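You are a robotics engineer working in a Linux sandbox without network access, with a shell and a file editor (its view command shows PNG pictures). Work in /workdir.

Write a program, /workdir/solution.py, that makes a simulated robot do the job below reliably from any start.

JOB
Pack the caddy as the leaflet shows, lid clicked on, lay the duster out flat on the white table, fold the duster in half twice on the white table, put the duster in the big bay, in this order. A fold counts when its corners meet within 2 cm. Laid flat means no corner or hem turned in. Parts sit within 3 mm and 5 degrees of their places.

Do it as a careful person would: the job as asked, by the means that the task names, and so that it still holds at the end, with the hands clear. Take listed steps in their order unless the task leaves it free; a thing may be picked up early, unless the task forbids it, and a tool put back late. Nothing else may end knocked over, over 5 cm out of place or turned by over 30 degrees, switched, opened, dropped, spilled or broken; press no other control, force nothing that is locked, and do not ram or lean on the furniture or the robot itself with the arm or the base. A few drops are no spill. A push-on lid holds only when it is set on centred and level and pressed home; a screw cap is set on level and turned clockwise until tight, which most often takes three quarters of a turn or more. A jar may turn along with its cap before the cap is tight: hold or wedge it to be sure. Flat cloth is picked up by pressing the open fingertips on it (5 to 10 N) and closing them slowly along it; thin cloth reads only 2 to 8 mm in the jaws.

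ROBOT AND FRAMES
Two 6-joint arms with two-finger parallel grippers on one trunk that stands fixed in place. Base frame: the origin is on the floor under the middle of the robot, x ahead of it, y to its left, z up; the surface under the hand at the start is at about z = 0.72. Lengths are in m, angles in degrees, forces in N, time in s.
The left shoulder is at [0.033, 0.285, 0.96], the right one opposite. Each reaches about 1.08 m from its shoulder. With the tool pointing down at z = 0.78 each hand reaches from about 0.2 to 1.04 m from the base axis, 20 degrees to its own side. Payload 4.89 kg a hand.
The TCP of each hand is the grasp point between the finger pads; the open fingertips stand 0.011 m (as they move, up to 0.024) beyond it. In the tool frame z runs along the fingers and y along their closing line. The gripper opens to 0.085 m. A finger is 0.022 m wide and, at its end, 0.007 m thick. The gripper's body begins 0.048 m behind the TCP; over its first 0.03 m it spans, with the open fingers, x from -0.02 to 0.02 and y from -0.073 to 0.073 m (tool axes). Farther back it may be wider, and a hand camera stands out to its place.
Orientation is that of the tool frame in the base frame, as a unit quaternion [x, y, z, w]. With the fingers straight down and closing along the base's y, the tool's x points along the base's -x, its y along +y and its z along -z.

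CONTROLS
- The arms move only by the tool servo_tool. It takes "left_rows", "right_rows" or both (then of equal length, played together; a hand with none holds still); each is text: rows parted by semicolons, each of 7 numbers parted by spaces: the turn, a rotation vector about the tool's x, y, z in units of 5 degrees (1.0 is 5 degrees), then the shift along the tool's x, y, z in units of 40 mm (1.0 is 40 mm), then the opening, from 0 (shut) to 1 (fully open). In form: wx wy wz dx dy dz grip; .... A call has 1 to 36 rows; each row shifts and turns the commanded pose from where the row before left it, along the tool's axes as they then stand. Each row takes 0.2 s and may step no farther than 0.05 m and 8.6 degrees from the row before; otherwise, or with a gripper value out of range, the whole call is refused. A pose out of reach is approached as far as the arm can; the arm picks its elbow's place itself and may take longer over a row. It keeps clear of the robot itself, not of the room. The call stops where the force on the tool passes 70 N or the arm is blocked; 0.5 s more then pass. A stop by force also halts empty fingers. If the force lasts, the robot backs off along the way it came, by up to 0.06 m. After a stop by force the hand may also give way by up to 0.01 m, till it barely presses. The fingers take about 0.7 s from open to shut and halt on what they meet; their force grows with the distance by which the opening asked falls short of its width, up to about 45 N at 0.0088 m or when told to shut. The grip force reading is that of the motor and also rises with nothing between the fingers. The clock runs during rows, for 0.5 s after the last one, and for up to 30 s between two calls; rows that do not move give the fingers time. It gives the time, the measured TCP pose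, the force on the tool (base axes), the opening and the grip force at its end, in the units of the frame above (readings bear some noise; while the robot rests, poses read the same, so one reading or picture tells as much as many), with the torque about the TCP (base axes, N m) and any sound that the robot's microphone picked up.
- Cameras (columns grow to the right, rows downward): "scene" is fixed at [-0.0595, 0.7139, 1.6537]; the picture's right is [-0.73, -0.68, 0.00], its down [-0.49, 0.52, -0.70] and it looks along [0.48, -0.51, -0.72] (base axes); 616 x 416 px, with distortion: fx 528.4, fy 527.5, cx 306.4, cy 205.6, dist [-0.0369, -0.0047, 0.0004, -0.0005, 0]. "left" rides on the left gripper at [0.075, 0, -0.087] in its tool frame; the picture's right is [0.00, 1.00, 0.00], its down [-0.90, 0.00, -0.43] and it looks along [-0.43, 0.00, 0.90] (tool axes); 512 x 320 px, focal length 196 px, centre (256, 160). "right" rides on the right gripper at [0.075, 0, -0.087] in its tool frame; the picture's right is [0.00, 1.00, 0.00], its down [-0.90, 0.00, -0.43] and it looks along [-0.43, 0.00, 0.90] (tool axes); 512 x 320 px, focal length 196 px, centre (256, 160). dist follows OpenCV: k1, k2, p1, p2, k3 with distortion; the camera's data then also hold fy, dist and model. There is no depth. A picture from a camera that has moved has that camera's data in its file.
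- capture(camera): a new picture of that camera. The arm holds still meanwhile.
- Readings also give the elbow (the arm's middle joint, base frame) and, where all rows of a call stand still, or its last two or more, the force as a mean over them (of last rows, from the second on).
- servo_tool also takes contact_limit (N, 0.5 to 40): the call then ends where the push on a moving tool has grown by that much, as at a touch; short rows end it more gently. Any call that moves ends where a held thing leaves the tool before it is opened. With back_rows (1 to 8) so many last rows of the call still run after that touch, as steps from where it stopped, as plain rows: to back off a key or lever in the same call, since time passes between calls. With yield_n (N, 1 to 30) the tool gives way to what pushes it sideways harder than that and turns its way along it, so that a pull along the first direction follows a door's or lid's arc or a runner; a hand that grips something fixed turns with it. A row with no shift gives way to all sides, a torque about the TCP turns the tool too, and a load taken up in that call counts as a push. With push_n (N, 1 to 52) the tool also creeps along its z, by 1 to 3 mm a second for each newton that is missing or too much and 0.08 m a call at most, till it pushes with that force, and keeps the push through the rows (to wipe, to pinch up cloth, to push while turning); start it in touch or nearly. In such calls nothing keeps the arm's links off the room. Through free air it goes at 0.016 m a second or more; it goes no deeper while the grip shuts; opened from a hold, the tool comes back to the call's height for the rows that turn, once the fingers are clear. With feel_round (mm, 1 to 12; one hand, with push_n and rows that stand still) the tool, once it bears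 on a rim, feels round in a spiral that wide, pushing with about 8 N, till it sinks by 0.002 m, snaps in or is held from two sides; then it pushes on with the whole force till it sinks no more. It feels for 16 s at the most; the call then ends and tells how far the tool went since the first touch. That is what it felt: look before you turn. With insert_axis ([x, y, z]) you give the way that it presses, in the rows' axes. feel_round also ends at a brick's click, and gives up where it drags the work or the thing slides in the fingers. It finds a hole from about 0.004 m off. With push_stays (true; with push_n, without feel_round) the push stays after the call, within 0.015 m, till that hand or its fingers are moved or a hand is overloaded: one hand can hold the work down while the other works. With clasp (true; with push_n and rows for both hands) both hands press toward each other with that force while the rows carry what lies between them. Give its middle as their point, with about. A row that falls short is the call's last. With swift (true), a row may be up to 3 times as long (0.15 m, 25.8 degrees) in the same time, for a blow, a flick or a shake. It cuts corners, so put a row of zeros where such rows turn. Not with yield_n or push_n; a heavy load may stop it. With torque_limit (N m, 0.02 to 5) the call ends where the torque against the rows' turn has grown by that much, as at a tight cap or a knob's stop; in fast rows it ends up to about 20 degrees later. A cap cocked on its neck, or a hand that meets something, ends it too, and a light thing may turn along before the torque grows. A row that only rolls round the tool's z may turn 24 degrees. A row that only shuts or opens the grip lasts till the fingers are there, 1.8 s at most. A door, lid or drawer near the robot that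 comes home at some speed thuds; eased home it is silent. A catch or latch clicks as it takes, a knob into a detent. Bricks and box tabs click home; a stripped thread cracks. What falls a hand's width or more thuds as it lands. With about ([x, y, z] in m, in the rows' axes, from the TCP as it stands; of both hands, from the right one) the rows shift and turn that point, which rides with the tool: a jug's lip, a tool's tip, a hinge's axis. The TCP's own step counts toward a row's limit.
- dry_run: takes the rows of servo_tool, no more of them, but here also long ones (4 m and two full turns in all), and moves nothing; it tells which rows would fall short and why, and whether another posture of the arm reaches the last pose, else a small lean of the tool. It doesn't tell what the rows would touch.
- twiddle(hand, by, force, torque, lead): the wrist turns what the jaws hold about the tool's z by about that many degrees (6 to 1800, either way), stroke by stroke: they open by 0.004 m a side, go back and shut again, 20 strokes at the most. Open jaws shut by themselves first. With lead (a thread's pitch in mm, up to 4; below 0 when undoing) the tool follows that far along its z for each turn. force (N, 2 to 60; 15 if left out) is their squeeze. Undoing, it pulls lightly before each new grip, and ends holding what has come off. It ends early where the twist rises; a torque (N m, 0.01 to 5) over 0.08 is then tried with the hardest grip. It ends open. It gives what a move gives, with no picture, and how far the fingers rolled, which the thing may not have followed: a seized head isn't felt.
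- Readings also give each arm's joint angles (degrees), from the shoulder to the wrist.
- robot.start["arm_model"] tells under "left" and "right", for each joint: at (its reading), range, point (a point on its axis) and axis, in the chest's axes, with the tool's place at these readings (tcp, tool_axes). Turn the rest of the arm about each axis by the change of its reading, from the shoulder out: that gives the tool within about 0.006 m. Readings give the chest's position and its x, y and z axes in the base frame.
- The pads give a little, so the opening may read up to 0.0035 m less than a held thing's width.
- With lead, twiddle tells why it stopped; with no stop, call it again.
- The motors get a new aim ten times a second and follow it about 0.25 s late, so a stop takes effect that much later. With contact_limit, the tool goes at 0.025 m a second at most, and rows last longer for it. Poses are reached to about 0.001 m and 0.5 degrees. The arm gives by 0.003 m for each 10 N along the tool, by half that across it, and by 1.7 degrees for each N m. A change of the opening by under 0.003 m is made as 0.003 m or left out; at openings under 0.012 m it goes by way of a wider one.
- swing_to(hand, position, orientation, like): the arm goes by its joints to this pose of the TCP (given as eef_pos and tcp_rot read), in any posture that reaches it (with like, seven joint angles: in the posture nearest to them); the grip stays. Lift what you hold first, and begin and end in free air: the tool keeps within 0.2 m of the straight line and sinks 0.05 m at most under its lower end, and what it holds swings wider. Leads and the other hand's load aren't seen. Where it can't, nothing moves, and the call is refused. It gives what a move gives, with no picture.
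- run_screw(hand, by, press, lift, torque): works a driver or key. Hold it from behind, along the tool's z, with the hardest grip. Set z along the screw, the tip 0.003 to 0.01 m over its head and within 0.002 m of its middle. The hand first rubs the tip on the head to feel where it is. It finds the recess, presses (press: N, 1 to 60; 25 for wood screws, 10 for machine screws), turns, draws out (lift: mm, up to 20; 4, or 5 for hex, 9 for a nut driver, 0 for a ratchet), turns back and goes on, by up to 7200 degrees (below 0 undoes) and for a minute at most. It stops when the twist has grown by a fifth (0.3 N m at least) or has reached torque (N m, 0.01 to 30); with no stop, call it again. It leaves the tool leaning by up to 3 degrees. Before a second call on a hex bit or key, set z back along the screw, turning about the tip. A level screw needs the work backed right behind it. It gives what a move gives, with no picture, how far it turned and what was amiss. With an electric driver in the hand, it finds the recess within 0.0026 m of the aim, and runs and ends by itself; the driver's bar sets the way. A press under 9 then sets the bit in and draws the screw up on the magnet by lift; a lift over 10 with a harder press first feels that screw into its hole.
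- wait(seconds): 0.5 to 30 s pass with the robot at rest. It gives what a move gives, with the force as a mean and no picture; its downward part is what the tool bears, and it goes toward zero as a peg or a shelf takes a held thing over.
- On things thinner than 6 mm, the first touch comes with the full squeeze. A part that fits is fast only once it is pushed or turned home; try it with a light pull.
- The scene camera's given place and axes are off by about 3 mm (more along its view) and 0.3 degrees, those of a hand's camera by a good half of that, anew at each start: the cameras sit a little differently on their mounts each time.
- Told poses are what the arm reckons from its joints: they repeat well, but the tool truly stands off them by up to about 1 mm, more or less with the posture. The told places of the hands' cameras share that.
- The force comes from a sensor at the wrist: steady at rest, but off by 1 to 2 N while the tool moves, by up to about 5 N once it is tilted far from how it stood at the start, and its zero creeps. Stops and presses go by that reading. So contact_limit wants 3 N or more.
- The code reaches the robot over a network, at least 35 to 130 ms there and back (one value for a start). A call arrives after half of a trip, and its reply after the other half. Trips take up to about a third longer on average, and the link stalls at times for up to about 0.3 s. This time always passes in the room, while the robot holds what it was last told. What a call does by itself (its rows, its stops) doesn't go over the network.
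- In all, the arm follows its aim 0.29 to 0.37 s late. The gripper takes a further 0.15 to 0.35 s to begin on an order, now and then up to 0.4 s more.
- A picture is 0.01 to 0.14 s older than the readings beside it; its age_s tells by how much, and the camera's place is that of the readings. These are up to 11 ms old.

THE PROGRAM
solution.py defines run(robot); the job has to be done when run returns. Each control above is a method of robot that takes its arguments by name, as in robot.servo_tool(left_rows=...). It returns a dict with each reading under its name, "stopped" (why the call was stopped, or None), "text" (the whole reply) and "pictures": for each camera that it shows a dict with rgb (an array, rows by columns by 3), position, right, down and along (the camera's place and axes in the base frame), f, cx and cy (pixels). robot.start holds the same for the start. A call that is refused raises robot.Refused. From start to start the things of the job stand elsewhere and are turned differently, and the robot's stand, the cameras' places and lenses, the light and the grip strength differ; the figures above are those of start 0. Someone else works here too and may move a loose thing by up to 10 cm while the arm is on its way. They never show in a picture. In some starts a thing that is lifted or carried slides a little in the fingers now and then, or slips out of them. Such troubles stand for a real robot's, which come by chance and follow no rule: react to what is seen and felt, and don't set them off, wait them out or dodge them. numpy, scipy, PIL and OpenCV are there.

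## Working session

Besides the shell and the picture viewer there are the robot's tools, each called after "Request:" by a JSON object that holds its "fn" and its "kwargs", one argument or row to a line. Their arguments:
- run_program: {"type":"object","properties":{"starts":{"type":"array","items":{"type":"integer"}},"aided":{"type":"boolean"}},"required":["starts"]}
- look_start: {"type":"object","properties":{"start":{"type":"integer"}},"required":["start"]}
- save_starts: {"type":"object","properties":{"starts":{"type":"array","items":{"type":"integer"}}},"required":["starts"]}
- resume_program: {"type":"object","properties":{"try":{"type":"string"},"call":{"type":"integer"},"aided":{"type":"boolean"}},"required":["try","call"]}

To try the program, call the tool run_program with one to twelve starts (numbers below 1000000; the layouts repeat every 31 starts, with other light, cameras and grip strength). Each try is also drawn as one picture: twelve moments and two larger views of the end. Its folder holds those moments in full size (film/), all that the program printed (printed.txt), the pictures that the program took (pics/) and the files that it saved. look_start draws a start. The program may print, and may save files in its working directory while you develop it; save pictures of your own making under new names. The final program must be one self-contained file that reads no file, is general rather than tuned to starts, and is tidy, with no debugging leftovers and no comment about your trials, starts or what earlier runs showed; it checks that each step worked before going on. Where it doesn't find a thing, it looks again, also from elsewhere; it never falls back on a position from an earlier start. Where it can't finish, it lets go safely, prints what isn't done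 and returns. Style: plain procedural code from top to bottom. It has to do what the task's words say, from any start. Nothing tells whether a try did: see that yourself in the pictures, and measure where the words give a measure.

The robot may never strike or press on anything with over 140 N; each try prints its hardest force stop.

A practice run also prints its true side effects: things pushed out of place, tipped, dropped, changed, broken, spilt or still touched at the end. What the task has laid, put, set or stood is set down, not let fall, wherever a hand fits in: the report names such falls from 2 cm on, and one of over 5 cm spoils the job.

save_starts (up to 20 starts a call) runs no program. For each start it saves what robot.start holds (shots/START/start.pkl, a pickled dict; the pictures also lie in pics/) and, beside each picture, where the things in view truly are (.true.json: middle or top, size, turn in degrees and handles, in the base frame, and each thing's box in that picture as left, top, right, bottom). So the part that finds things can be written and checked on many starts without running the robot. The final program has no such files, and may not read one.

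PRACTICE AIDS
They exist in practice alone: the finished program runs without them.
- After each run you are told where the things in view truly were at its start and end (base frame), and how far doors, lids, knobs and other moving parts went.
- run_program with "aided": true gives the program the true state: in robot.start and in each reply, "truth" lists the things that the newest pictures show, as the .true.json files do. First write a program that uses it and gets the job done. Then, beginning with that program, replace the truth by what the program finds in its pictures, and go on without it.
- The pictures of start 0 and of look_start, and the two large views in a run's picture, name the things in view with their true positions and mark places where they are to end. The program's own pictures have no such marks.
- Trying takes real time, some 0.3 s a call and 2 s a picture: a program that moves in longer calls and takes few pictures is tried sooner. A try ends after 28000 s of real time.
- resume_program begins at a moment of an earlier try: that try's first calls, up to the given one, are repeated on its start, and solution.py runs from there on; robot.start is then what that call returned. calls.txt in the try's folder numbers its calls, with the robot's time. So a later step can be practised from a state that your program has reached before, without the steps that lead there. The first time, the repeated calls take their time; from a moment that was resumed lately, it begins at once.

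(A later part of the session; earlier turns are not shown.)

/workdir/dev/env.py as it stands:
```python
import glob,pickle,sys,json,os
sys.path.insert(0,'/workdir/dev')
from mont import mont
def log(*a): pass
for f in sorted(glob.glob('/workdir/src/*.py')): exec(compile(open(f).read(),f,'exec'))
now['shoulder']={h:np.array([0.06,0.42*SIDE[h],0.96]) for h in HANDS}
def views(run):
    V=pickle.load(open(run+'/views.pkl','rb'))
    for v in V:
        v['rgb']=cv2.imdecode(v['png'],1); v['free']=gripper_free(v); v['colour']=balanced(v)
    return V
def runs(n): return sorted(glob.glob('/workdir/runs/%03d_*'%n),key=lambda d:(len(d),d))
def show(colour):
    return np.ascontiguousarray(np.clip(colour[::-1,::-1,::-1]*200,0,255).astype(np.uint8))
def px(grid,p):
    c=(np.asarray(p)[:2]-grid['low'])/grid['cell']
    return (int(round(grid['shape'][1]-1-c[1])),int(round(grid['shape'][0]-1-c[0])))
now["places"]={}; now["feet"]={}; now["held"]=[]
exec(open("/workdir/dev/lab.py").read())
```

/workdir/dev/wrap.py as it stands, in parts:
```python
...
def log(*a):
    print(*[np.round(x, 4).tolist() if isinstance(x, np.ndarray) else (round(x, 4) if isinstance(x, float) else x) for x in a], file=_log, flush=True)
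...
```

Request:
{"fn": "run_program", "kwargs": {
  "starts": [353,354,355,356,357,358,359,360,361,362,363,364],
  "aided": true
}}

```text
start 353: the program ran to its end; ended at 1023 s after 505 calls; force stops 0; side effects: none; picture: runs/058_start353/film.png
truly, at the start (base frame, m): little wax tin middle [0.555, 0.245, 0.736], turned 140.0 degrees; cork block middle [0.581, 0.162, 0.735], turned 16.0 degrees; dark filler stick middle [0.845, 0.235, 0.755], turned -101.0 degrees; wax brush middle [0.796, 0.245, 0.767], turned -101.0 degrees; red wax lid middle [0.64, 0.249, 0.725], turned -9.0 degrees; duster middle [0.75, -0.007, 0.749], its own corners [[0.792, -0.021, 0.721], [0.723, -0.11, 0.721], [0.792, 0.005, 0.771], [0.712, 0.106, 0.721]], 16% lying open; white table top [0.767, 0.14, 0.72], turned -90.0 degrees; big bay top [0.694, 0.41, 0.725], turned -90.0 degrees; polishing caddy middle [0.658, 0.41, 0.734], turned -90.0 degrees
truly, at the end (base frame, m): little wax tin middle [0.547, 0.48, 0.742], turned 120.0 degrees; cork block middle [0.547, 0.416, 0.741], turned -90.0 degrees; dark filler stick middle [0.546, 0.369, 0.756], turned 179.0 degrees; wax brush middle [0.545, 0.327, 0.768], turned -119.0 degrees; red wax lid middle [0.547, 0.48, 0.758], turned -51.0 degrees; duster middle [0.697, 0.441, 0.732], its own corners [[0.777, 0.357, 0.727], [0.766, 0.361, 0.738], [0.751, 0.339, 0.727], [0.747, 0.373, 0.732]], 24% lying open; white table top [0.767, 0.14, 0.72], turned -90.0 degrees; big bay top [0.697, 0.41, 0.725], turned -90.0 degrees; polishing caddy middle [0.661, 0.41, 0.734], turned -90.0 degrees; brush holder middle [0.821, 0.24, 0.73], turned -101.0 degrees; caddy leaflet middle [0.96, 0.504, 0.853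], turned -95.0 degrees; corner cap middle [0.538, -0.675, 0.739], turned -90.0 degrees; corner cap middle [0.538, -0.717, 0.739], turned -90.0 degrees; corner cap middle [0.538, -0.759, 0.739], turned -90.0 degrees; upright divider middle [0.703, -0.675, 0.768], turned -90.0 degrees; corner cap middle [0.538, -0.801, 0.739], turned -90.0 degrees
bay [16, 23, 29, 32, 34, 35] z[7, 18, 7, 12] 0.24 0.759

start 354: the program ran to its end; ended at 826 s after 469 calls; force stops 1, the hardest at 70 N; side effects: none; picture: runs/058_start354/film.png
truly, at the start (base frame, m): little wax tin middle [0.407, -0.058, 0.736], turned 60.0 degrees; cork block middle [0.551, 0.048, 0.735], turned 82.0 degrees; dark filler stick middle [0.673, 0.044, 0.755], turned -82.0 degrees; wax brush middle [0.623, 0.037, 0.767], turned -82.0 degrees; red wax lid middle [0.59, -0.051, 0.725], turned 153.0 degrees; duster middle [0.461, -0.231, 0.744], its own corners [[0.506, -0.261, 0.721], [0.442, -0.334, 0.721], [0.481, -0.208, 0.774], [0.446, -0.104, 0.721]], 24% lying open; white table top [0.617, -0.06, 0.72], turned -90.0 degrees; big bay top [0.544, 0.21, 0.725], turned -90.0 degrees; caddy leaflet middle [0.804, 0.307, 0.853], turned -91.0 degrees; brush holder middle [0.648, 0.041, 0.73], turned -82.0 degrees; polishing caddy middle [0.508, 0.21, 0.734], turned -90.0 degrees
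truly, at the end (base frame, m): little wax tin middle [0.394, 0.277, 0.742], turned 40.0 degrees; cork block middle [0.394, 0.215, 0.741], turned 90.0 degrees; dark filler stick middle [0.393, 0.166, 0.756], turned 180.0 degrees; wax brush middle [0.394, 0.125, 0.768], turned -101.0 degrees; red wax lid middle [0.394, 0.277, 0.758], turned 131.0 degrees; duster middle [0.525, -0.188, 0.722], its own corners [[0.692, -0.082, 0.725], [0.689, -0.338, 0.73], [0.361, -0.353, 0.721], [0.361, -0.088, 0.726]], 88% lying open; white table top [0.617, -0.06, 0.72], turned -90.0 degrees; big bay top [0.544, 0.208, 0.725], turned -90.0 degrees; brush holder middle [0.648, 0.04, 0.73], turned -82.0 degrees; polishing caddy middle [0.508, 0.208, 0.734], turned -90.0 degrees; caddy leaflet middle [0.804, 0.307, 0.853], turned -91.0 degrees

start 355: the program ran to its end; ended at 777 s after 426 calls; force stops 0; side effects: none; picture: runs/058_start355/film.png
truly, at the start (base frame, m): little wax tin middle [0.694, -0.044, 0.736], turned -42.0 degrees; cork block middle [0.544, -0.033, 0.735], turned 42.0 degrees; dark filler stick middle [0.7, 0.061, 0.755], turned -82.0 degrees; wax brush middle [0.65, 0.054, 0.767], turned -82.0 degrees; red wax lid middle [0.842, -0.044, 0.725], turned -130.0 degrees; duster middle [0.57, -0.211, 0.742], its own corners [[0.603, -0.23, 0.725], [0.583, -0.304, 0.721], [0.613, -0.204, 0.735], [0.578, -0.151, 0.723]], 15% lying open; white table top [0.717, -0.06, 0.72], turned -90.0 degrees; big bay top [0.644, 0.21, 0.725], turned -90.0 degrees; polishing caddy middle [0.608, 0.21, 0.734], turned -90.0 degrees; brush holder middle [0.675, 0.057, 0.73], turned -82.0 degrees; caddy leaflet middle [0.913, 0.255, 0.853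], turned -92.0 degrees
truly, at the end (base frame, m): wax brush middle [0.494, 0.126, 0.768], turned -102.0 degrees; duster middle [0.626, -0.221, 0.729], its own corners [[0.62, -0.445, 0.734], [0.6, -0.193, 0.721], [0.591, -0.017, 0.745], [0.56, -0.13, 0.721]], 33% lying open; white table top [0.717, -0.06, 0.72], turned -90.0 degrees

start 356: the program ran to its end; ended at 879 s after 458 calls; force stops 0; side effects: none; picture: runs/058_start356/film.png
truly, at the start (base frame, m): little wax tin middle [0.456, 0.005, 0.736], turned -135.0 degrees; cork block middle [0.628, 0.057, 0.735], turned -75.0 degrees; dark filler stick middle [0.756, 0.112, 0.755], turned -87.0 degrees; wax brush middle [0.706, 0.109, 0.767], turned -87.0 degrees; red wax lid middle [0.768, -0.014, 0.725], turned 24.0 degrees; duster middle [0.601, -0.214, 0.746], its own corners [[0.658, -0.207, 0.721], [0.644, -0.305, 0.721], [0.592, -0.19, 0.778], [0.55, -0.145, 0.721]], 17% lying open; white table top [0.717, -0.01, 0.72], turned -90.0 degrees; big bay top [0.644, 0.26, 0.725], turned -90.0 degrees; polishing caddy middle [0.608, 0.26, 0.734], turned -90.0 degrees; brush holder middle [0.731, 0.111, 0.73], turned -87.0 degrees; caddy leaflet middle [0.911, 0.268, 0.853], turned -91.0 degrees
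truly, at the end (base frame, m): little wax tin middle [0.491, 0.326, 0.742], turned -142.0 degrees; cork block middle [0.491, 0.264, 0.741], turned -90.0 degrees; dark filler stick middle [0.491, 0.214, 0.756], turned -180.0 degrees; wax brush middle [0.492, 0.173, 0.768], turned -106.0 degrees; red wax lid middle [0.491, 0.326, 0.758], turned 1.0 degrees; duster middle [0.644, 0.269, 0.731], its own corners [[0.71, 0.174, 0.728], [0.696, 0.186, 0.733], [0.716, 0.185, 0.727], [0.716, 0.187, 0.728]], 25% lying open; white table top [0.717, -0.01, 0.72], turned -90.0 degrees; big bay top [0.641, 0.257, 0.725], turned -90.0 degrees; polishing caddy middle [0.605, 0.257, 0.734], turned -90.0 degrees; caddy leaflet middle [0.883, 0.244, 0.853], turned -77.0 degrees; brush holder middle [0.731, 0.111, 0.73], turned -87.0 degrees; corner cap middle [0.488, -0.825, 0.739], turned -90.0 degrees
bay [2, 13, 14, 19, 21, 21] z[8, 13, 7, 8] 0.25 0.756

start 357: the program ran to its end; ended at 766 s after 418 calls; force stops 0; side effects: none; picture: runs/058_start357/film.png
truly, at the start (base frame, m): little wax tin middle [0.578, 0.037, 0.736], turned -177.0 degrees; cork block middle [0.708, 0.02, 0.735], turned -122.0 degrees; dark filler stick middle [0.86, 0.042, 0.755], turned -70.0 degrees; wax brush middle [0.813, 0.025, 0.767], turned -70.0 degrees; red wax lid middle [0.661, 0.105, 0.725], turned -94.0 degrees; duster middle [0.719, -0.206, 0.743], its own corners [[0.763, -0.252, 0.721], [0.694, -0.304, 0.721], [0.762, -0.173, 0.776], [0.746, -0.117, 0.721]], 18% lying open; white table top [0.817, -0.01, 0.72], turned -90.0 degrees; big bay top [0.744, 0.26, 0.725], turned -90.0 degrees; polishing caddy middle [0.708, 0.26, 0.734], turned -90.0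 degrees; caddy leaflet middle [1.015, 0.345, 0.853], turned -88.0 degrees; brush holder middle [0.837, 0.033, 0.73], turned -70.0 degrees
truly, at the end (base frame, m): wax brush middle [0.592, 0.176, 0.768], turned -90.0 degrees; red wax lid middle [0.593, 0.33, 0.758], turned -144.0 degrees; duster middle [0.783, -0.229, 0.724], its own corners [[0.858, -0.387, 0.721], [0.624, -0.192, 0.725], [0.835, -0.048, 0.723], [0.858, -0.368, 0.743]], 52% lying open; white table top [0.817, -0.01, 0.72], turned -90.0 degrees; brush holder middle [0.837, 0.033, 0.73], turned -70.0 degrees; polishing caddy middle [0.708, 0.26, 0.734], turned -90.0 degrees; caddy leaflet middle [1.015, 0.345, 0.853], turned -88.0 degrees

start 358: the program ran to its end; ended at 744 s after 434 calls; force stops 0; side effects: none; picture: runs/058_start358/film.png
truly, at the start (base frame, m): little wax tin middle [0.616, 0.1, 0.736], turned -20.0 degrees; cork block middle [0.98, 0.083, 0.735], turned 51.0 degrees; dark filler stick middle [0.774, 0.163, 0.755], turned -87.0 degrees; wax brush middle [0.724, 0.16, 0.767], turned -87.0 degrees; red wax lid middle [0.798, 0.045, 0.725], turned 13.0 degrees; duster middle [0.73, -0.175, 0.746], its own corners [[0.777, -0.214, 0.721], [0.706, -0.269, 0.721], [0.79, -0.238, 0.721], [0.751, -0.086, 0.725]], 16% lying open; white table top [0.817, 0.04, 0.72], turned -90.0 degrees; big bay top [0.744, 0.31, 0.725], turned -90.0 degrees; polishing caddy middle [0.708, 0.31, 0.734], turned -90.0 degrees; brush holder middle [0.749, 0.162, 0.73], turned -87.0 degrees
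truly, at the end (base frame, m): little wax tin middle [0.596, 0.38, 0.742], turned -41.0 degrees; cork block middle [0.595, 0.317, 0.741], turned 91.0 degrees; dark filler stick middle [0.594, 0.268, 0.756], turned 180.0 degrees; wax brush middle [0.594, 0.227, 0.768], turned -108.0 degrees; red wax lid middle [0.596, 0.38, 0.758], turned -7.0 degrees; duster middle [0.747, 0.329, 0.732], its own corners [[0.661, 0.237, 0.729], [0.679, 0.254, 0.727], [0.671, 0.266, 0.733], [0.678, 0.245, 0.73]], 26% lying open; white table top [0.817, 0.04, 0.72], turned -90.0 degrees; big bay top [0.745, 0.309, 0.725], turned -90.0 degrees; brush holder middle [0.749, 0.162, 0.73], turned -87.0 degrees; polishing caddy middle [0.709, 0.309, 0.734], turned -90.0 degrees
bay [10, 16, 19, 22, 25, 31] z[9, 7, 13, 10] 0.26 0.757

start 359: the program ran to its end; ended at 814 s after 449 calls; force stops 0; side effects: none; picture: runs/058_start359/film.png
truly, at the start (base frame, m): little wax tin middle [0.769, -0.009, 0.736], turned 12.0 degrees; cork block middle [0.633, 0.043, 0.735], turned -10.0 degrees; dark filler stick middle [0.778, 0.097, 0.755], turned -105.0 degrees; wax brush middle [0.73, 0.109, 0.767], turned -105.0 degrees; red wax lid middle [0.54, 0.081, 0.725], turned 111.0 degrees; duster middle [0.73, -0.173, 0.743], its own corners [[0.766, -0.186, 0.721], [0.723, -0.273, 0.721], [0.75, -0.15, 0.776], [0.714, -0.075, 0.721]], 20% lying open; white table top [0.767, -0.01, 0.72], turned -90.0 degrees; big bay top [0.694, 0.26, 0.725], turned -90.0 degrees; polishing caddy middle [0.658, 0.26, 0.734], turned -90.0 degrees; brush holder middle [0.754, 0.103, 0.73], turned -105.0 degrees; caddy leaflet middle [0.927, 0.359, 0.853], turned -90.0 degrees
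truly, at the end (base frame, m): little wax tin middle [0.545, 0.328, 0.742], turned -9.0 degrees; cork block middle [0.545, 0.266, 0.741], turned -89.0 degrees; dark filler stick middle [0.544, 0.216, 0.756], turned 180.0 degrees; wax brush middle [0.544, 0.176, 0.768], turned -125.0 degrees; red wax lid middle [0.545, 0.328, 0.758], turned 92.0 degrees; duster middle [0.579, -0.151, 0.722], its own corners [[0.519, 0.02, 0.721], [0.51, -0.311, 0.723], [0.513, -0.331, 0.723], [0.474, 0.003, 0.721]], 52% lying open; white table top [0.767, -0.01, 0.72], turned -90.0 degrees; big bay top [0.695, 0.259, 0.725], turned -90.0 degrees; polishing caddy middle [0.659, 0.259, 0.734], turned -90.0 degrees

start 360: the program ran to its end; ended at 757 s after 413 calls; force stops 0; side effects: none; picture: runs/058_start360/film.png
truly, at the start (base frame, m): little wax tin middle [0.623, 0.124, 0.736], turned 171.0 degrees; cork block middle [0.896, 0.04, 0.735], turned -17.0 degrees; dark filler stick middle [0.906, 0.144, 0.755], turned -92.0 degrees; wax brush middle [0.856, 0.146, 0.767], turned -92.0 degrees; red wax lid middle [0.731, 0.062, 0.725], turned -29.0 degrees; duster middle [0.85, -0.116, 0.74], its own corners [[0.896, -0.117, 0.726], [0.871, -0.215, 0.721], [0.824, -0.099, 0.746], [0.765, -0.018, 0.721]], 23% lying open; white table top [0.867, 0.04, 0.72], turned -90.0 degrees; big bay top [0.794, 0.31, 0.725], turned -90.0 degrees; polishing caddy middle [0.758, 0.31, 0.734], turned -90.0 degrees; brush holder middle [0.881, 0.145, 0.73], turned -92.0 degrees; caddy leaflet middle [1.033, 0.398, 0.853], turned -91.0 degrees
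truly, at the end (base frame, m): cork block middle [0.646, 0.315, 0.741], turned -90.0 degrees; dark filler stick middle [0.646, 0.267, 0.756], turned 180.0 degrees; wax brush middle [0.646, 0.226, 0.768], turned -112.0 degrees; duster middle [0.829, -0.113, 0.725], its own corners [[0.941, 0.062, 0.738], [0.944, -0.259, 0.725], [0.911, -0.256, 0.732], [0.65, -0.058, 0.726]], 61% lying open; white table top [0.867, 0.04, 0.72], turned -90.0 degrees; brush holder middle [0.881, 0.146, 0.73], turned -94.0 degrees; polishing caddy middle [0.76, 0.31, 0.734], turned -90.0 degrees; caddy leaflet middle [1.033, 0.398, 0.853], turned -91.0 degrees
bay [12, 14, 16, 16, 23, 28] z[7, 7, 8, 7] 0.27 0.76

start 361: the program ran to its end; ended at 694 s after 377 calls; force stops 0; side effects: none; picture: runs/058_start361/film.png
truly, at the start (base frame, m): little wax tin middle [0.588, 0.177, 0.736], turned 71.0 degrees; cork block middle [0.943, 0.198, 0.735], turned -178.0 degrees; dark filler stick middle [0.793, 0.175, 0.755], turned -120.0 degrees; wax brush middle [0.749, 0.2, 0.767], turned -120.0 degrees; red wax lid middle [0.878, 0.097, 0.725], turned 140.0 degrees; duster middle [0.671, -0.041, 0.744], its own corners [[0.738, -0.048, 0.721], [0.698, -0.154, 0.721], [0.747, -0.045, 0.734], [0.596, 0.088, 0.735]], 20% lying open; white table top [0.817, 0.09, 0.72], turned -90.0 degrees; big bay top [0.744, 0.36, 0.725], turned -90.0 degrees; polishing caddy middle [0.708, 0.36, 0.734], turned -90.0 degrees; caddy leaflet middle [1.002, 0.46, 0.853], turned -90.0 degrees; brush holder middle [0.771, 0.187, 0.73], turned -120.0 degrees
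truly, at the end (base frame, m): little wax tin middle [0.595, 0.429, 0.742], turned 51.0 degrees; cork block middle [0.596, 0.366, 0.741], turned 90.0 degrees; red wax lid middle [0.595, 0.429, 0.758], turned 125.0 degrees; duster middle [0.745, 0.387, 0.73], its own corners [[0.842, 0.316, 0.733], [0.826, 0.298, 0.727], [0.824, 0.334, 0.729], [0.813, 0.31, 0.731]], 26% lying open; white table top [0.817, 0.09, 0.72], turned -90.0 degrees; big bay top [0.746, 0.36, 0.725], turned -90.0 degrees; polishing caddy middle [0.71, 0.36, 0.734], turned -90.0 degrees; brush holder middle [0.772, 0.187, 0.73], turned -119.0 degrees; caddy leaflet middle [1.002, 0.46, 0.853], turned -90.0 degrees; corner cap middle [0.588, -0.725, 0.739], turned -90.0 degrees; corner cap middle [0.588, -0.767, 0.739], turned -90.0 degrees; corner cap middle [0.588, -0.809, 0.739], turned -90.0 degrees
bay [18, 25, 26, 26, 30, 36] z[13, 7, 9, 11] 0.26 0.757

start 362: the program ran to its end; ended at 848 s after 464 calls; force stops 0; side effects: none; picture: runs/058_start362/film.png
truly, at the start (base frame, m): little wax tin middle [0.639, 0.104, 0.736], turned 165.0 degrees; cork block middle [0.875, 0.033, 0.735], turned 48.0 degrees; dark filler stick middle [0.796, 0.127, 0.755], turned -88.0 degrees; wax brush middle [0.746, 0.125, 0.767], turned -88.0 degrees; red wax lid middle [0.554, 0.128, 0.725], turned 132.0 degrees; duster middle [0.757, -0.157, 0.743], its own corners [[0.807, -0.202, 0.721], [0.729, -0.25, 0.721], [0.739, -0.121, 0.778], [0.811, -0.093, 0.723]], 18% lying open; white table top [0.817, 0.04, 0.72], turned -90.0 degrees; big bay top [0.744, 0.31, 0.725], turned -90.0 degrees; polishing caddy middle [0.708, 0.31, 0.734], turned -90.0 degrees; brush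 holder middle [0.771, 0.126, 0.73], turned -88.0 degrees; caddy leaflet middle [1.017, 0.396, 0.853], turned -91.0 degrees
truly, at the end (base frame, m): little wax tin middle [0.594, 0.381, 0.742], turned 146.0 degrees; cork block middle [0.593, 0.317, 0.741], turned 90.0 degrees; dark filler stick middle [0.593, 0.268, 0.756], turned 180.0 degrees; wax brush middle [0.593, 0.227, 0.768], turned -108.0 degrees; red wax lid middle [0.594, 0.381, 0.758], turned 111.0 degrees; duster middle [0.623, -0.118, 0.722], its own corners [[0.557, 0.044, 0.733], [0.532, 0.047, 0.721], [0.544, -0.283, 0.721], [0.575, -0.282, 0.739]], 53% lying open; white table top [0.817, 0.04, 0.72], turned -90.0 degrees; big bay top [0.744, 0.31, 0.725], turned -90.0 degrees

start 363: the program ran to its end; ended at 682 s after 350 calls; force stops 0; side effects: none; picture: runs/058_start363/film.png
truly, at the start (base frame, m): little wax tin middle [0.55, 0.096, 0.736], turned -23.0 degrees; cork block middle [0.642, 0.126, 0.735], turned 8.0 degrees; dark filler stick middle [0.798, 0.127, 0.755], turned -116.0 degrees; wax brush middle [0.753, 0.148, 0.767], turned -116.0 degrees; red wax lid middle [0.532, 0.192, 0.725], turned 11.0 degrees; duster middle [0.747, -0.067, 0.746], its own corners [[0.797, -0.071, 0.722], [0.771, -0.167, 0.721], [0.765, -0.033, 0.768], [0.674, 0.001, 0.721]], 20% lying open; white table top [0.767, 0.09, 0.72], turned -90.0 degrees; big bay top [0.694, 0.36, 0.725], turned -90.0 degrees; polishing caddy middle [0.658, 0.36, 0.734], turned -90.0 degrees; brush holder middle [0.776, 0.138, 0.73], turned -116.0 degrees
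truly, at the end (base frame, m): little wax tin middle [0.545, 0.43, 0.742], turned -43.0 degrees; cork block middle [0.545, 0.367, 0.747], turned -90.0 degrees; dark filler stick middle [0.545, 0.318, 0.756], turned 90.0 degrees; wax brush middle [0.545, 0.277, 0.768], turned -135.0 degrees; red wax lid middle [0.545, 0.43, 0.758], turned -8.0 degrees; duster middle [0.592, -0.063, 0.724], its own corners [[0.506, 0.001, 0.724], [0.527, 0.033, 0.721], [0.496, -0.002, 0.721], [0.499, -0.009, 0.726]], 28% lying open; white table top [0.767, 0.09, 0.72], turned -90.0 degrees; big bay top [0.695, 0.36, 0.725], turned -90.0 degrees; brush holder middle [0.776, 0.137, 0.73], turned -116.0 degrees; polishing caddy middle [0.659, 0.36, 0.734], turned -90.0 degrees

start 364: the program ran to its end; ended at 906 s after 482 calls; force stops 0; side effects: none; picture: runs/058_start364/film.png
truly, at the start (base frame, m): little wax tin middle [0.601, 0.055, 0.736], turned 178.0 degrees; cork block middle [0.841, 0.059, 0.735], turned -152.0 degrees; dark filler stick middle [0.835, 0.137, 0.755], turned -99.0 degrees; wax brush middle [0.785, 0.145, 0.767], turned -99.0 degrees; red wax lid middle [0.759, 0.064, 0.725], turned 84.0 degrees; duster middle [0.74, -0.192, 0.749], its own corners [[0.777, -0.224, 0.721], [0.723, -0.286, 0.721], [0.806, -0.204, 0.767], [0.75, -0.074, 0.721]], 17% lying open; white table top [0.817, 0.04, 0.72], turned -90.0 degrees; big bay top [0.744, 0.31, 0.725], turned -90.0 degrees; polishing caddy middle [0.708, 0.31, 0.734], turned -90.0 degrees; brush holder middle [0.81, 0.141, 0.73], turned -99.0 degrees; caddy leaflet middle [0.988, 0.398, 0.853], turned -89.0 degrees
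truly, at the end (base frame, m): little wax tin middle [0.594, 0.38, 0.742], turned 157.0 degrees; cork block middle [0.592, 0.316, 0.741], turned -90.0 degrees; dark filler stick middle [0.594, 0.267, 0.756], turned 180.0 degrees; wax brush middle [0.593, 0.226, 0.768], turned -119.0 degrees; red wax lid middle [0.594, 0.38, 0.758], turned 64.0 degrees; duster middle [0.635, -0.109, 0.725], its own corners [[0.542, -0.248, 0.723], [0.542, -0.23, 0.721], [0.566, 0.039, 0.728], [0.563, 0.041, 0.721]], 43% lying open; white table top [0.817, 0.04, 0.72], turned -90.0 degrees; big bay top [0.744, 0.309, 0.725], turned -90.0 degrees; brush holder middle [0.81, 0.14, 0.73], turned -99.0 degrees; polishing caddy middle [0.708, 0.309, 0.734], turned -90.0 degrees
```

```bash
cd /workdir; dev/sm 058
```

```text
353 @190 push 17 crease 1 low 0.015 hung 0 | 14 > 42 > 84 i42 87 i40 93 u0:10>8 u0:15>8 u0:8>8 > 96(s8 c8 h2)  || flat D13 z[1,9,10,1] l2.4 r2.0  || fold1 [10, 12] r2.9 l2.9 r5.9 l9.2 l6.4 r11.7 l6.8 r7.9  || fold2 17 l5.9  || bay 35 @1022
354 @176 push 12 crease 0 low 0.015 hung 1 | 22 > 29 > 49 > 57 > 88 i38 89 i37 88 > 80 > 89 i35 89 > 84 i51 87 i50 88 i44 88 > !duster would not @825
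355 @162 push 12 crease 1 low 0.028 hung 1 | 14 . 29 > 61 > 99(s1 c9 h4) u0:9>8  || flat D2 z[1,1,1,9] l1.9 r2.2  || fold1 [27, 46] push 12 crease 0 low 0.028 hung 0 | 50 > r0.0 !pinch did not 46 > 52 > 45 > 41 . !duster would not @776
356 @181 push 12 crease 1 low 0.028 hung 0 | 15 > 24 > 43 > 58 > 77 > 97(s9 c8 h2) u0:23>12 u0:12>11  || flat D1 z[1,11,9,1] l2.7 r3.2  || fold1 [4, 12] l3.6 r4.4  || fold2 19 l3.6  || bay 21 @879
357 @158 push 12 crease 0 low 0.028 hung 0 | 16 > 32 . 37 > 83 > 96(s9 c15 h1) u1:1>1 u1:21>1  || flat D11 z[1,1,1,1] l2.4 r3.1  || fold1 [7, 16] !arm did not push 17 crease 1 low 0.015 hung 1 | 46 > 50 > 52 > !duster would not @765
358 @169 push 12 crease 1 low 0.015 hung 1 | 12 . 23 > 43 > 95(s19 c7 h3) i23 96(s15 c7 h3) > 98(s3 c7 h1)  || flat D3 z[10,1,1,4] l2.7 r2.1  || fold1 [16, 28] r3.2 l3.6  || fold2 25 l6.1  || bay 31 push 17 crease 0 low 0.015 hung 1 | 27 !duster is out 29 !duster is out 29 !duster is out 29 !duster is out 29 !duster is out 29 !duster is out 29 !duster is out 29 !duster is out 29 !duster is out 29 !duster is out 29 !duster is out 29 !duster is out 29 !duster is out 29 !duster is out 29 !duster is out !duster would not @743
359 @174 push 17 crease 0 low 0.028 hung 1 | 18 . 34 > 58 > 84 i42 86 i39 91 i17 91 > 84 i66 86 i40 89 i35 94 i26 94 i25 94 > 87 i38 87 > 97(s9 c7 h1)  || flat D4 z[16,1,1,1] l2.4 r3.2  || fold1 [20, 48] @813
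360 @173 push 12 crease 1 low 0.015 hung 0 | 23 . 36 > 65 > 97(s9 c6 h2)  || flat D9 z[1,1,1,8] l2.3 r3.1  || fold1 [18, 27] l3.5 r4.3  || fold2 22 l3.1  || bay 28 l2.3 push 12 crease 0 low 0.015 hung 0 | 25 > 44 > !duster would not @756
361 @155 push 12 crease 1 low 0.015 hung 0 | 19 > 64 > 100(s4 c6 h4)  || flat D0 z[10,5,1,2] l2.7 r2.4  || fold1 [19, 27] l2.7 r2.7 l2.7 r2.7 l4.1 r3.7  || fold2 34 l4.1  || bay 36 @694
362 @162 push 12 crease 0 low 0.015 hung 0 | 17 . 28 > 39 > 47 > 45 > 56 > 73 > 99(s2 c5 h4) u0:21>12  || flat D6 z[12,10,6,18] l11.6 r2.0 l12.3 r2.0  || fold1 [28, 36] @848
363 @166 push 17 crease 0 low 0.015 hung 0 | 19 > 57 > 89 i33 98(s6 c12 h4) u1:19>17 u0:11>5 u0:17>15 u0:15>15  || flat D6 z[6,2,1,15] l11.9 r2.8 l2.1 r4.6  || fold1 [10, 22] r3.5 l5.6  || fold2 51 @681
364 @158 push 12 crease 1 low 0.015 hung 0 | 16 > 42 > 66 > 87 i45 87 > 87 i37 96(s19 c5 h9) i19 96(s20 c5 h8) i19 96(s20 c6 h8) > 99(s4 c4 h2)  || flat D4 z[6,1,6,13] l2.8 r2.0  || fold1 [5, 10] l3.2 r3.2 l3.2 r3.2 !arm did not @906
```

```bash
cd /workdir; for s in 353 355 356 357 358 359 360 361 362 363 364; do echo == $s $(grep -m1 PARAMS runs/058_start$s/log.txt); grep -E "^HALVES|^MEET fold1" runs/058_start$s/log.txt | sed '/MEET/,$d' | tail -4 | cut -c8-; done
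```

```text
== 353 PARAMS push 17 crease 1 low 0.015 hung 0
pinch (-133 -169 1) (130 -152 9) (-134 162 1) (121 176 9)
hang (1 -168 28) (16 -155 31) (-5 161 31) (17 173 34)
land (-132 -169 3) (-130 -160 1) (-133 161 1) (-128 175 1)
end (-177 -168 4) (-173 -159 1) (-171 162 2) (-173 174 1)
== 355 PARAMS push 12 crease 1 low 0.028 hung 1
pinch (-128 -169 1) (135 -157 9) (-136 166 1) (132 174 1)
hang (9 -182 36) (12 -154 20) (-3 149 -6) (10 175 31)
land (-122 -183 1) (-135 -158 1) (-167 149 1) (-129 177 1)
end (-169 -182 1) (-181 -158 1) (-210 150 1) (-173 178 2)
== 356 PARAMS push 12 crease 1 low 0.028 hung 0
pinch (-145 -164 1) (131 -164 11) (-134 166 1) (130 167 8)
hang (3 -169 29) (14 -162 30) (15 159 35) (26 162 37)
land (-142 -167 1) (-130 -168 1) (-133 164 1) (-128 168 1)
end (-187 -166 1) (-175 -168 1) (-176 165 1) (-173 168 1)
== 357 PARAMS push 12 crease 0 low 0.028 hung 0
pinch (-130 -162 1) (132 -171 1) (-134 167 1) (105 163 1)
hang (-15 -156 30) (5 -170 33) (10 171 40) (17 160 34)
land (-129 -159 8) (-123 -173 9) (-133 169 1) (-133 162 1)
end (-174 -159 8) (-167 -173 9) (-177 169 2) (-177 162 1)
== 358 PARAMS push 12 crease 1 low 0.015 hung 1
pinch (-132 -165 1) (144 -160 2) (-132 164 1) (138 175 9)
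hang (-8 -166 32) (24 -112 31) (13 161 31) (13 177 40)
land (-130 -167 1) (-137 -149 1) (-129 164 2) (-129 178 1)
end (-161 -172 1) (-179 -151 2) (-172 160 2) (-174 176 1)
== 359 PARAMS push 17 crease 0 low 0.028 hung 1
pinch (-134 -168 1) (130 -162 1) (-136 169 1) (123 168 15)
hang (-26 -176 38) (6 -161 35) (14 148 -4) (22 165 37)
land (-129 -183 3) (-133 -163 3) (-169 151 1) (-124 168 1)
end (-174 -183 3) (-177 -163 3) (-213 151 1) (-168 168 1)
== 360 PARAMS push 12 crease 1 low 0.015 hung 0
pinch (-126 -163 7) (132 -170 1) (-130 170 1) (139 164 1)
hang (-3 -161 36) (6 -173 35) (6 170 32) (12 155 14)
land (-126 -159 13) (-122 -173 3) (-125 173 1) (-141 153 5)
end (-173 -158 10) (-166 -173 3) (-167 175 1) (-185 155 2)
== 361 PARAMS push 12 crease 1 low 0.015 hung 0
pinch (-135 -156 4) (127 -179 11) (-116 176 1) (152 157 1)
hang (-8 -158 30) (9 -178 34) (8 171 37) (9 158 9)
land (-134 -156 5) (-133 -174 1) (-119 175 1) (-145 164 1)
end (-178 -156 6) (-177 -174 1) (-164 174 2) (-189 164 1)
== 362 PARAMS push 12 crease 0 low 0.015 hung 0
pinch (-109 -164 18) (145 -164 6) (-131 155 11) (140 167 10)
hang (-15 -164 45) (12 -167 15) (-10 154 27) (15 163 11)
land (-109 -168 19) (-140 -169 1) (-135 155 15) (-153 161 1)
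end (-155 -168 19) (-186 -169 1) (-173 158 13) (-198 161 1)
== 363 PARAMS push 17 crease 0 low 0.015 hung 0
pinch (-143 -161 1) (133 -171 5) (-133 171 1) (129 163 14)
hang (-33 -152 26) (3 -169 29) (-3 173 26) (14 162 33)
land (-151 -154 2) (-134 -167 1) (-131 179 1) (-132 168 1)
end (-195 -156 1) (-177 -169 1) (-175 177 1) (-176 167 1)
== 364 PARAMS push 12 crease 1 low 0.015 hung 0
pinch (-132 -167 1) (136 -167 5) (-135 166 6) (126 169 12)
hang (9 -162 29) (15 -168 29) (-2 166 28) (16 165 33)
land (-134 -164 2) (-132 -168 2) (-133 167 9) (-133 169 1)
end (-178 -162 2) (-177 -167 2) (-170 169 9) (-176 170 1)
```

```bash
cd /workdir; cat > dev/h1.py <<'E'
import sys,re,glob,numpy as np
# fold-1 summary: centre offsets at pinch (right,left), hang differences, end
for r in sys.argv[1:]:
  for d in sorted(glob.glob('/workdir/runs/%s_*'%r)):
    L=open(d+'/log.txt').read().split('\n'); H=[]; W=[]
    for l in L:
        if l.startswith('MEET flat'): H=[]; W=[]
        if l.startswith('PINCH'): W.append((l.split()[2][:5],float(l.split()[-1])*1000))
        if l.startswith('HALVES'): H.append(np.array(re.findall(r'-?\d+',l),float).reshape(4,3))
        if l.startswith('MEET fold1') and len(H)>=4:
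            p,h,a,e=H[-4:]
            f=lambda x:'%4d%4d'%tuple(x)
            print(r,d[-3:],W[-1][0],'w(r,l) %4.1f %4.1f'%(W[-1][1],W[-2][1]),'| off',f([p[0,0]+p[1,0],p[2,0]+p[3,0]]),'take',f([330+p[0,0]-p[1,0],330+p[2,0]-p[3,0]]),'skew',f([p[1,1]-p[0,1],p[3,1]-p[2,1]]),'| hang',f([h[0,2]-h[1,2],h[2,2]-h[3,2]]),'| end',f([e[0,0]-e[1,0],e[2,0]-e[3,0]]),f([e[1,1]-e[0,1],e[3,1]-e[2,1]]),'z',f([max(p[:2,2]),max(p[2:,2])]))
E
python3 dev/h1.py 056 057 058; cd dev; cat vp.py
```

```text
056 279 0.049 w(r,l)  2.0  2.0 | off   -1   6 take   37  36 skew   -9  -3 | hang    4  -1 | end   -1  -2   -5  -1 z    6   6
056 280 0.049 w(r,l)  2.3  2.1 | off    8   4 take   38  40 skew   -3   4 | hang    2   8 | end    2   2   -3   1 z    7  12
056 281 0.049 w(r,l)  2.1  2.1 | off    3  -2 take   59  34 skew   21   7 | hang   -8   6 | end  -21  -2   16   0 z   15   9
056 282 0.049 w(r,l)  2.2  2.5 | off    4   1 take   40  51 skew    2   4 | hang   -2   8 | end   -4   6   -1   1 z    7  21
056 283 0.049 w(r,l)  2.5  2.0 | off    1  -1 take   45  43 skew  -22  -1 | hang    1  -7 | end    1  -4  -19   0 z   17  14
056 284 0.049 w(r,l)  2.2  2.2 | off    3  14 take   45  48 skew    9  25 | hang   -1  11 | end   -3  11    3  19 z   10  20
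056 285 0.049 w(r,l)  1.9  1.9 | off   10  -4 take   50  54 skew   -2   0 | hang    5   0 | end    2   3   -4   1 z    1  16
056 287 0.049 w(r,l)  2.0  2.0 | off   16   4 take   50  38 skew  -12  -5 | hang   13  -6 | end   10  -3   -9  -5 z    2   2
056 288 0.049 w(r,l)  4.0  2.0 | off   78  25 take  104  57 skew  -70 -11 | hang    5  16 | end    2  13  -10 -13 z    7   6
056 290 0.049 w(r,l)  2.0  2.0 | off   -4  10 take   44  44 skew    9   7 | hang   -9   6 | end  -35  -2   34   8 z   21   2
057 310 0.07 w(r,l)  2.0  2.7 | off   12   2 take   76  72 skew    0  12 | hang    8   2 | end    8 -10   -5  -9 z   12  16
057 311 0.07 w(r,l)  2.4  2.4 | off   -2  -5 take   62  79 skew    8   0 | hang   -1  -2 | end    1  12   -1  -2 z    9   8
057 312 0.049 w(r,l)  2.0  2.0 | off    0  -3 take   34  41 skew   -5  -5 | hang   -6  -4 | end   -8  -2   -7  -8 z    2   9
057 319 0.049 w(r,l)  2.0  2.0 | off    2   4 take   40  34 skew   -4   3 | hang    2   1 | end   -2   1   -4   1 z    8   1
057 320 0.07 w(r,l)  2.1  2.1 | off    5  -7 take   65  69 skew    2  -7 | hang    1  -2 | end   -6   1   -4  -9 z    4  10
057 321 0.07 w(r,l)  2.0  2.8 | off    6  -4 take   70  68 skew  -28  -4 | hang   -6   6 | end  -17   0  -37 -17 z   12   8
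058 353 0.07 w(r,l)  2.0  2.4 | off   -3 -13 take   67  75 skew   17  14 | hang   -3  -3 | end   -4   2    9  12 z    9   9
058 355 0.07 w(r,l)  2.2  1.9 | off    7  -4 take   67  62 skew   12   8 | hang   16 -37 | end   12 -37   24  28 z    9   1
058 356 0.07 w(r,l)  3.2  2.7 | off  -14  -4 take   54  66 skew    0   1 | hang   -1  -2 | end  -12  -3   -2   3 z   11   8
058 357 0.07 w(r,l)  3.1  2.4 | off    2 -29 take   68  91 skew   -9  -4 | hang   -3   6 | end   -7   0  -14  -7 z    1   1
058 358 0.07 w(r,l)  2.1  2.7 | off   12   6 take   54  60 skew    5  11 | hang    1  -9 | end   18   2   21  16 z    2   9
058 359 0.07 w(r,l)  3.2  2.4 | off   -4 -13 take   66  71 skew    6  -1 | hang    3 -41 | end    3 -45   20  17 z    1  15
058 360 0.07 w(r,l)  3.1  2.3 | off    6   9 take   72  61 skew   -7  -6 | hang    1  18 | end   -7  18  -15 -20 z    7   1
058 361 0.07 w(r,l)  2.4  2.7 | off   -8  36 take   68  62 skew  -23 -19 | hang   -4  28 | end   -1  25  -18 -10 z   11   1
058 362 0.072 w(r,l)  2.0 12.3 | off   36   9 take   76  59 skew    0  12 | hang   30  16 | end   31  25   -1   3 z   18  11
058 363 0.072 w(r,l)  4.6  2.1 | off  -10  -4 take   54  68 skew  -10  -8 | hang   -3  -7 | end  -18   1  -13 -10 z    5  14
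058 364 0.07 w(r,l)  2.0  2.8 | off    4  -9 take   62  69 skew    0   3 | hang    0  -5 | end   -1   6   -5   1 z    5  12
from env import *
# zoomed wrist views at the pinches of the folds: vp.py run who starts...
n=int(sys.argv[1]); ims=[]
for d in runs(n):
    s=d.split('start')[1]
    if len(sys.argv)>3 and s not in sys.argv[3:]: continue
    V=views(d); seen=0
    for i,v in enumerate(V):
        if 'lay' in v and 'duster' in v['truth']: two=v['truth']['duster']['lies_open']<0.6 and 'measure_sheet' in v['who']
        if v['who'][0]=='pinch' and sys.argv[2] in v['who'] and two:
            im=cv2.resize(np.ascontiguousarray(v['rgb'][130:250,186:326,::-1]),None,fx=2.4,fy=2.4,interpolation=cv2.INTER_CUBIC)
            cv2.putText(im,'%s.%d %s'%(s,i,v['hand'][0]),(2,18),0,0.6,(0,0,255),2); ims.append(im)
mont(ims[:20],'/workdir/view/a.png',4,1.0)
```

```bash
cd /workdir/dev; sed -i "s/two=v\['truth'\]\['duster'\]\['lies_open'\]<0.6 and/two=(v['truth']['duster']['lies_open']<0.6)!=('ONE' in os.environ) and/" vp.py; ONE=1 python3 vp.py 58 fold_in_half 355 359 360 361 358 362 364 353
```

```text
(no output)
```

View /workdir/view/a.png

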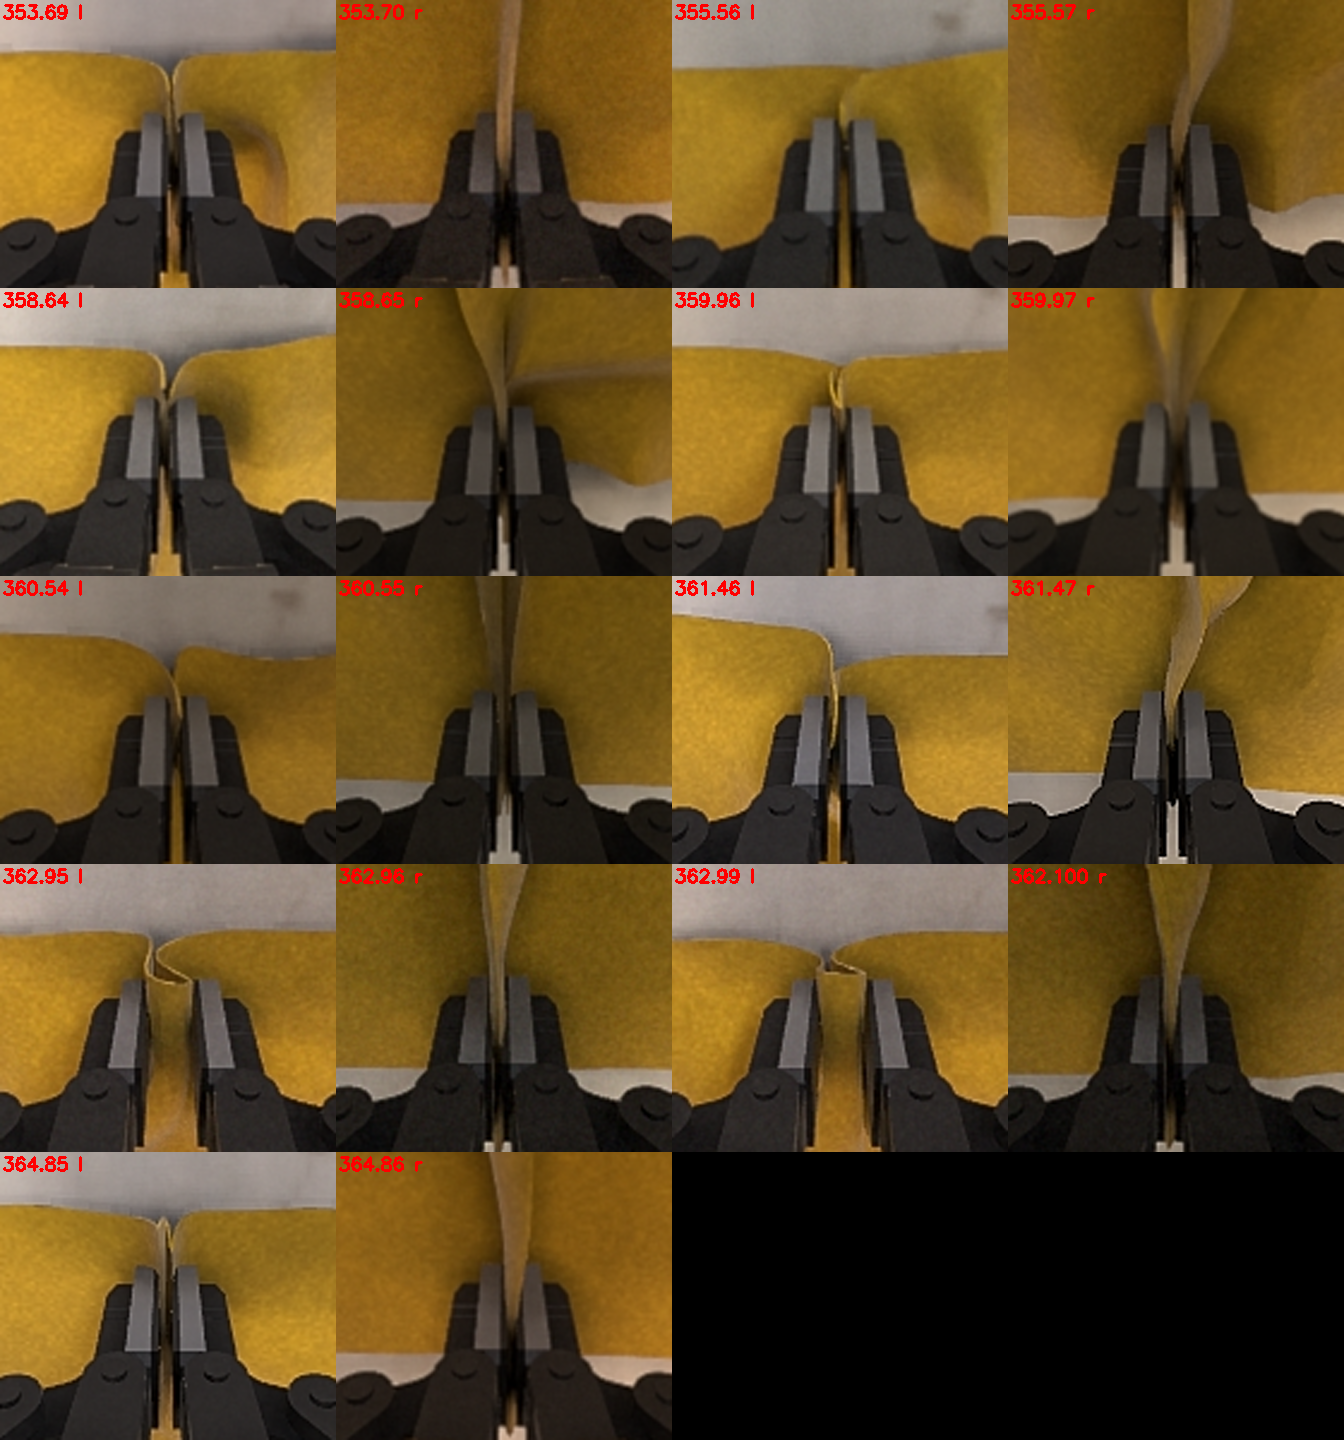

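```bash
cd /workdir; for s in 353 356 358 360 361 363; do echo == $s $(grep -m1 PARAMS runs/058_start$s/log.txt); grep -E "^HALVES|^MEET fold1" runs/058_start$s/log.txt | sed '1,/MEET/d' | grep -v undone | cut -c8-; done; for s in 357 364; do grep -B4 "TROUBLE the arm" runs/058_start$s/log.txt | cut -c1-330; done
```

```text
== 353 PARAMS push 17 crease 1 low 0.015 hung 0
pinch (-134 81 5) (-128 77 1) (127 72 2) (137 76 1)
pinch (-103 87 6) (-98 82 1) (104 86 2) (112 90 1)
pinch (-72 -95 1) (-60 -85 2) (74 -84 1) (80 -88 6)
pinch (-86 -74 1) (-59 -67 2) (83 -72 1) (86 -75 6)
hang (-13 -80 83) (-9 -75 104) (4 -60 83) (10 -69 81)
land (-79 -80 1) (-65 -75 4) (-73 -63 6) (-73 -78 1)
end (-129 -79 1) (-112 -77 4) (-115 -69 4) (-114 -83 1)
pinch (-118 -70 1) (-96 -68 5) (-96 -77 5) (-90 -92 3)
turn (-126 -52 1) (-103 -51 6) (-105 -65 8) (-103 -81 1)
land (-125 -61 7) (-103 -52 11) (-100 -74 17) (-102 -84 7)
end (-106 -54 7) (-72 -50 12) (-84 -69 18) (-88 -80 7)
== 356 PARAMS push 12 crease 1 low 0.028 hung 0
pinch (-127 -80 1) (-125 -82 1) (131 -83 1) (135 -69 1)
hang (9 -70 39) (-11 -59 43) (9 -71 32) (-2 -56 30)
land (-130 -74 1) (-134 -72 1) (-117 -78 1) (-122 -61 2)
end (-171 -73 1) (-173 -71 1) (-158 -77 1) (-163 -59 2)
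pinch (-121 -68 1) (-120 -68 1) (-112 -55 2) (-108 -73 1)
turn (-126 -52 2) (-125 -52 1) (-121 -35 7) (-124 -54 1)
land (-120 -64 8) (-117 -66 7) (-117 -46 12) (-132 -60 9)
end (-110 -69 8) (-112 -69 7) (-111 -49 13) (-123 -63 8)
== 358 PARAMS push 12 crease 1 low 0.015 hung 1
pinch (-125 85 1) (-123 77 4) (130 63 2) (149 68 1)
hang (-7 52 13) (-8 62 34) (6 47 33) (-5 56 11)
land (-141 65 3) (-127 66 5) (-123 48 0) (-142 65 2)
end (-180 55 3) (-165 56 5) (-164 48 0) (-183 64 3)
pinch (-127 79 4) (-123 70 5) (-109 62 0) (-103 70 15)
turn (-29 82 5) (-32 68 15) (-10 64 20) (-70 42 42)
land (-128 86 14) (-122 68 12) (-111 68 7) (-98 75 21)
end (-117 84 9) (-109 67 10) (-100 66 7) (-88 74 13)
== 360 PARAMS push 12 crease 1 low 0.015 hung 0
pinch (-135 -77 1) (-126 -90 1) (131 -60 10) (148 -45 4)
hang (-7 -80 27) (-6 -84 26) (10 -62 36) (0 -54 16)
land (-131 -90 1) (-129 -97 1) (-115 -84 1) (-133 -76 1)
end (-174 -89 1) (-172 -96 1) (-158 -83 1) (-175 -74 1)
pinch (-118 -72 1) (-115 -93 1) (-115 -86 2) (-99 -80 1)
turn (-127 -57 1) (-128 -79 1) (-124 -74 2) (-111 -67 1)
land (-126 -64 7) (-126 -87 7) (-118 -87 7) (-114 -76 7)
end (-127 -63 7) (-127 -86 7) (-113 -87 8) (-116 -75 7)
== 361 PARAMS push 12 crease 1 low 0.015 hung 0
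pinch (-151 -48 1) (-143 -71 1) (102 -82 2) (130 -84 1)
pinch (-135 -62 2) (-134 -76 1) (97 -88 2) (130 -93 1)
pinch (-129 -66 2) (-125 -79 1) (99 -82 2) (136 -84 1)
hang (-14 -56 29) (-12 -62 24) (2 -95 54) (-18 -90 26)
land (-129 -71 3) (-131 -74 1) (-103 -92 1) (-124 -103 6)
end (-171 -69 3) (-174 -73 2) (-147 -93 1) (-170 -102 7)
pinch (-121 -55 2) (-120 -84 6) (-107 -59 3) (-95 -80 1)
turn (-120 -65 3) (-117 -95 6) (-96 -74 3) (-93 -89 1)
land (-122 -64 11) (-118 -93 12) (-96 -76 10) (-134 -76 10)
end (-92 -66 11) (-87 -95 13) (-68 -77 9) (-104 -79 7)
== 363 PARAMS push 17 crease 0 low 0.015 hung 0
pinch (-142 56 1) (-129 77 2) (140 69 1) (150 69 1)
hang (3 47 16) (-4 75 38) (-9 30 10) (4 45 8)
land (-141 60 3) (-116 92 1) (-148 49 6) (-150 56 1)
end (-183 57 4) (-162 89 1) (-190 47 6) (-193 54 1)
#307 558.9 press_evenly<take_hold   L5[0.6892 -0.1982 0.7795|178.3 -1.9 -0.1] F[0.5, -0.4, 0.6] w0.0703 T[0.08, 0.06, 0.01]
   K [[567, -378, 729], [557, -43, 721], [557, -36, 722], [560, -364, 728]] left hand out of reach, approached as far as the arm can: row 3 (row 3: the arm would meet the other arm; short by 0.023 m and 0.0 degrees)
#308 560.1 press_evenly<take_hold   L3[0.6893 -0.1981 0.7787|178.3 -1.9 -0.1] F[0.4, -0.2, 0.5] w0.0703 T[0.05, 0.05, 0.01]
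   K [[567, -378, 729], [557, -43, 721], [557, -36, 722], [560, -364, 728]] left hand out of reach, approached as far as the arm can: row 1 (row 1: the arm would meet the other arm; short by 0.017 m and 0.0 degrees)
TROUBLE the arm did not get where it was sent
   K [[532, -242, 723], [534, -224, 721], [559, 38, 729], [555, 40, 721]] right hand out of reach, approached as far as the arm can: row 3 (row 3: the arm would meet the robot's body; short by 0.0 m and 0.0 degrees)
SHARE right 0.0796 0.0001 0.3143 [-1.6, 0.6, 13.4]
#480 901.7 press_evenly<take_hold   L5[0.5763 -0.1396 0.8015|-3.2 11.1 -1.1] F[0.1, -0.3, 0.2] w0.0780 T[0.04, 0.03, 0.01]
   K [[532, -242, 723], [534, -224, 721], [559, 38, 729], [555, 40, 721]] stopped in row 1 (left hand): the arm was blocked (arm near the other arm); the commanded pose is now the measured one
TROUBLE the arm did not get where it was sent (stopped in row 1 (left hand): the arm was blocked (arm near the other arm); the commanded pose is now the measured one)
```

```bash
cd /workdir/dev; python3 vp.py 58 fold_in_half 356 358 360 361 363 364 353
```

```text
(no output)
```

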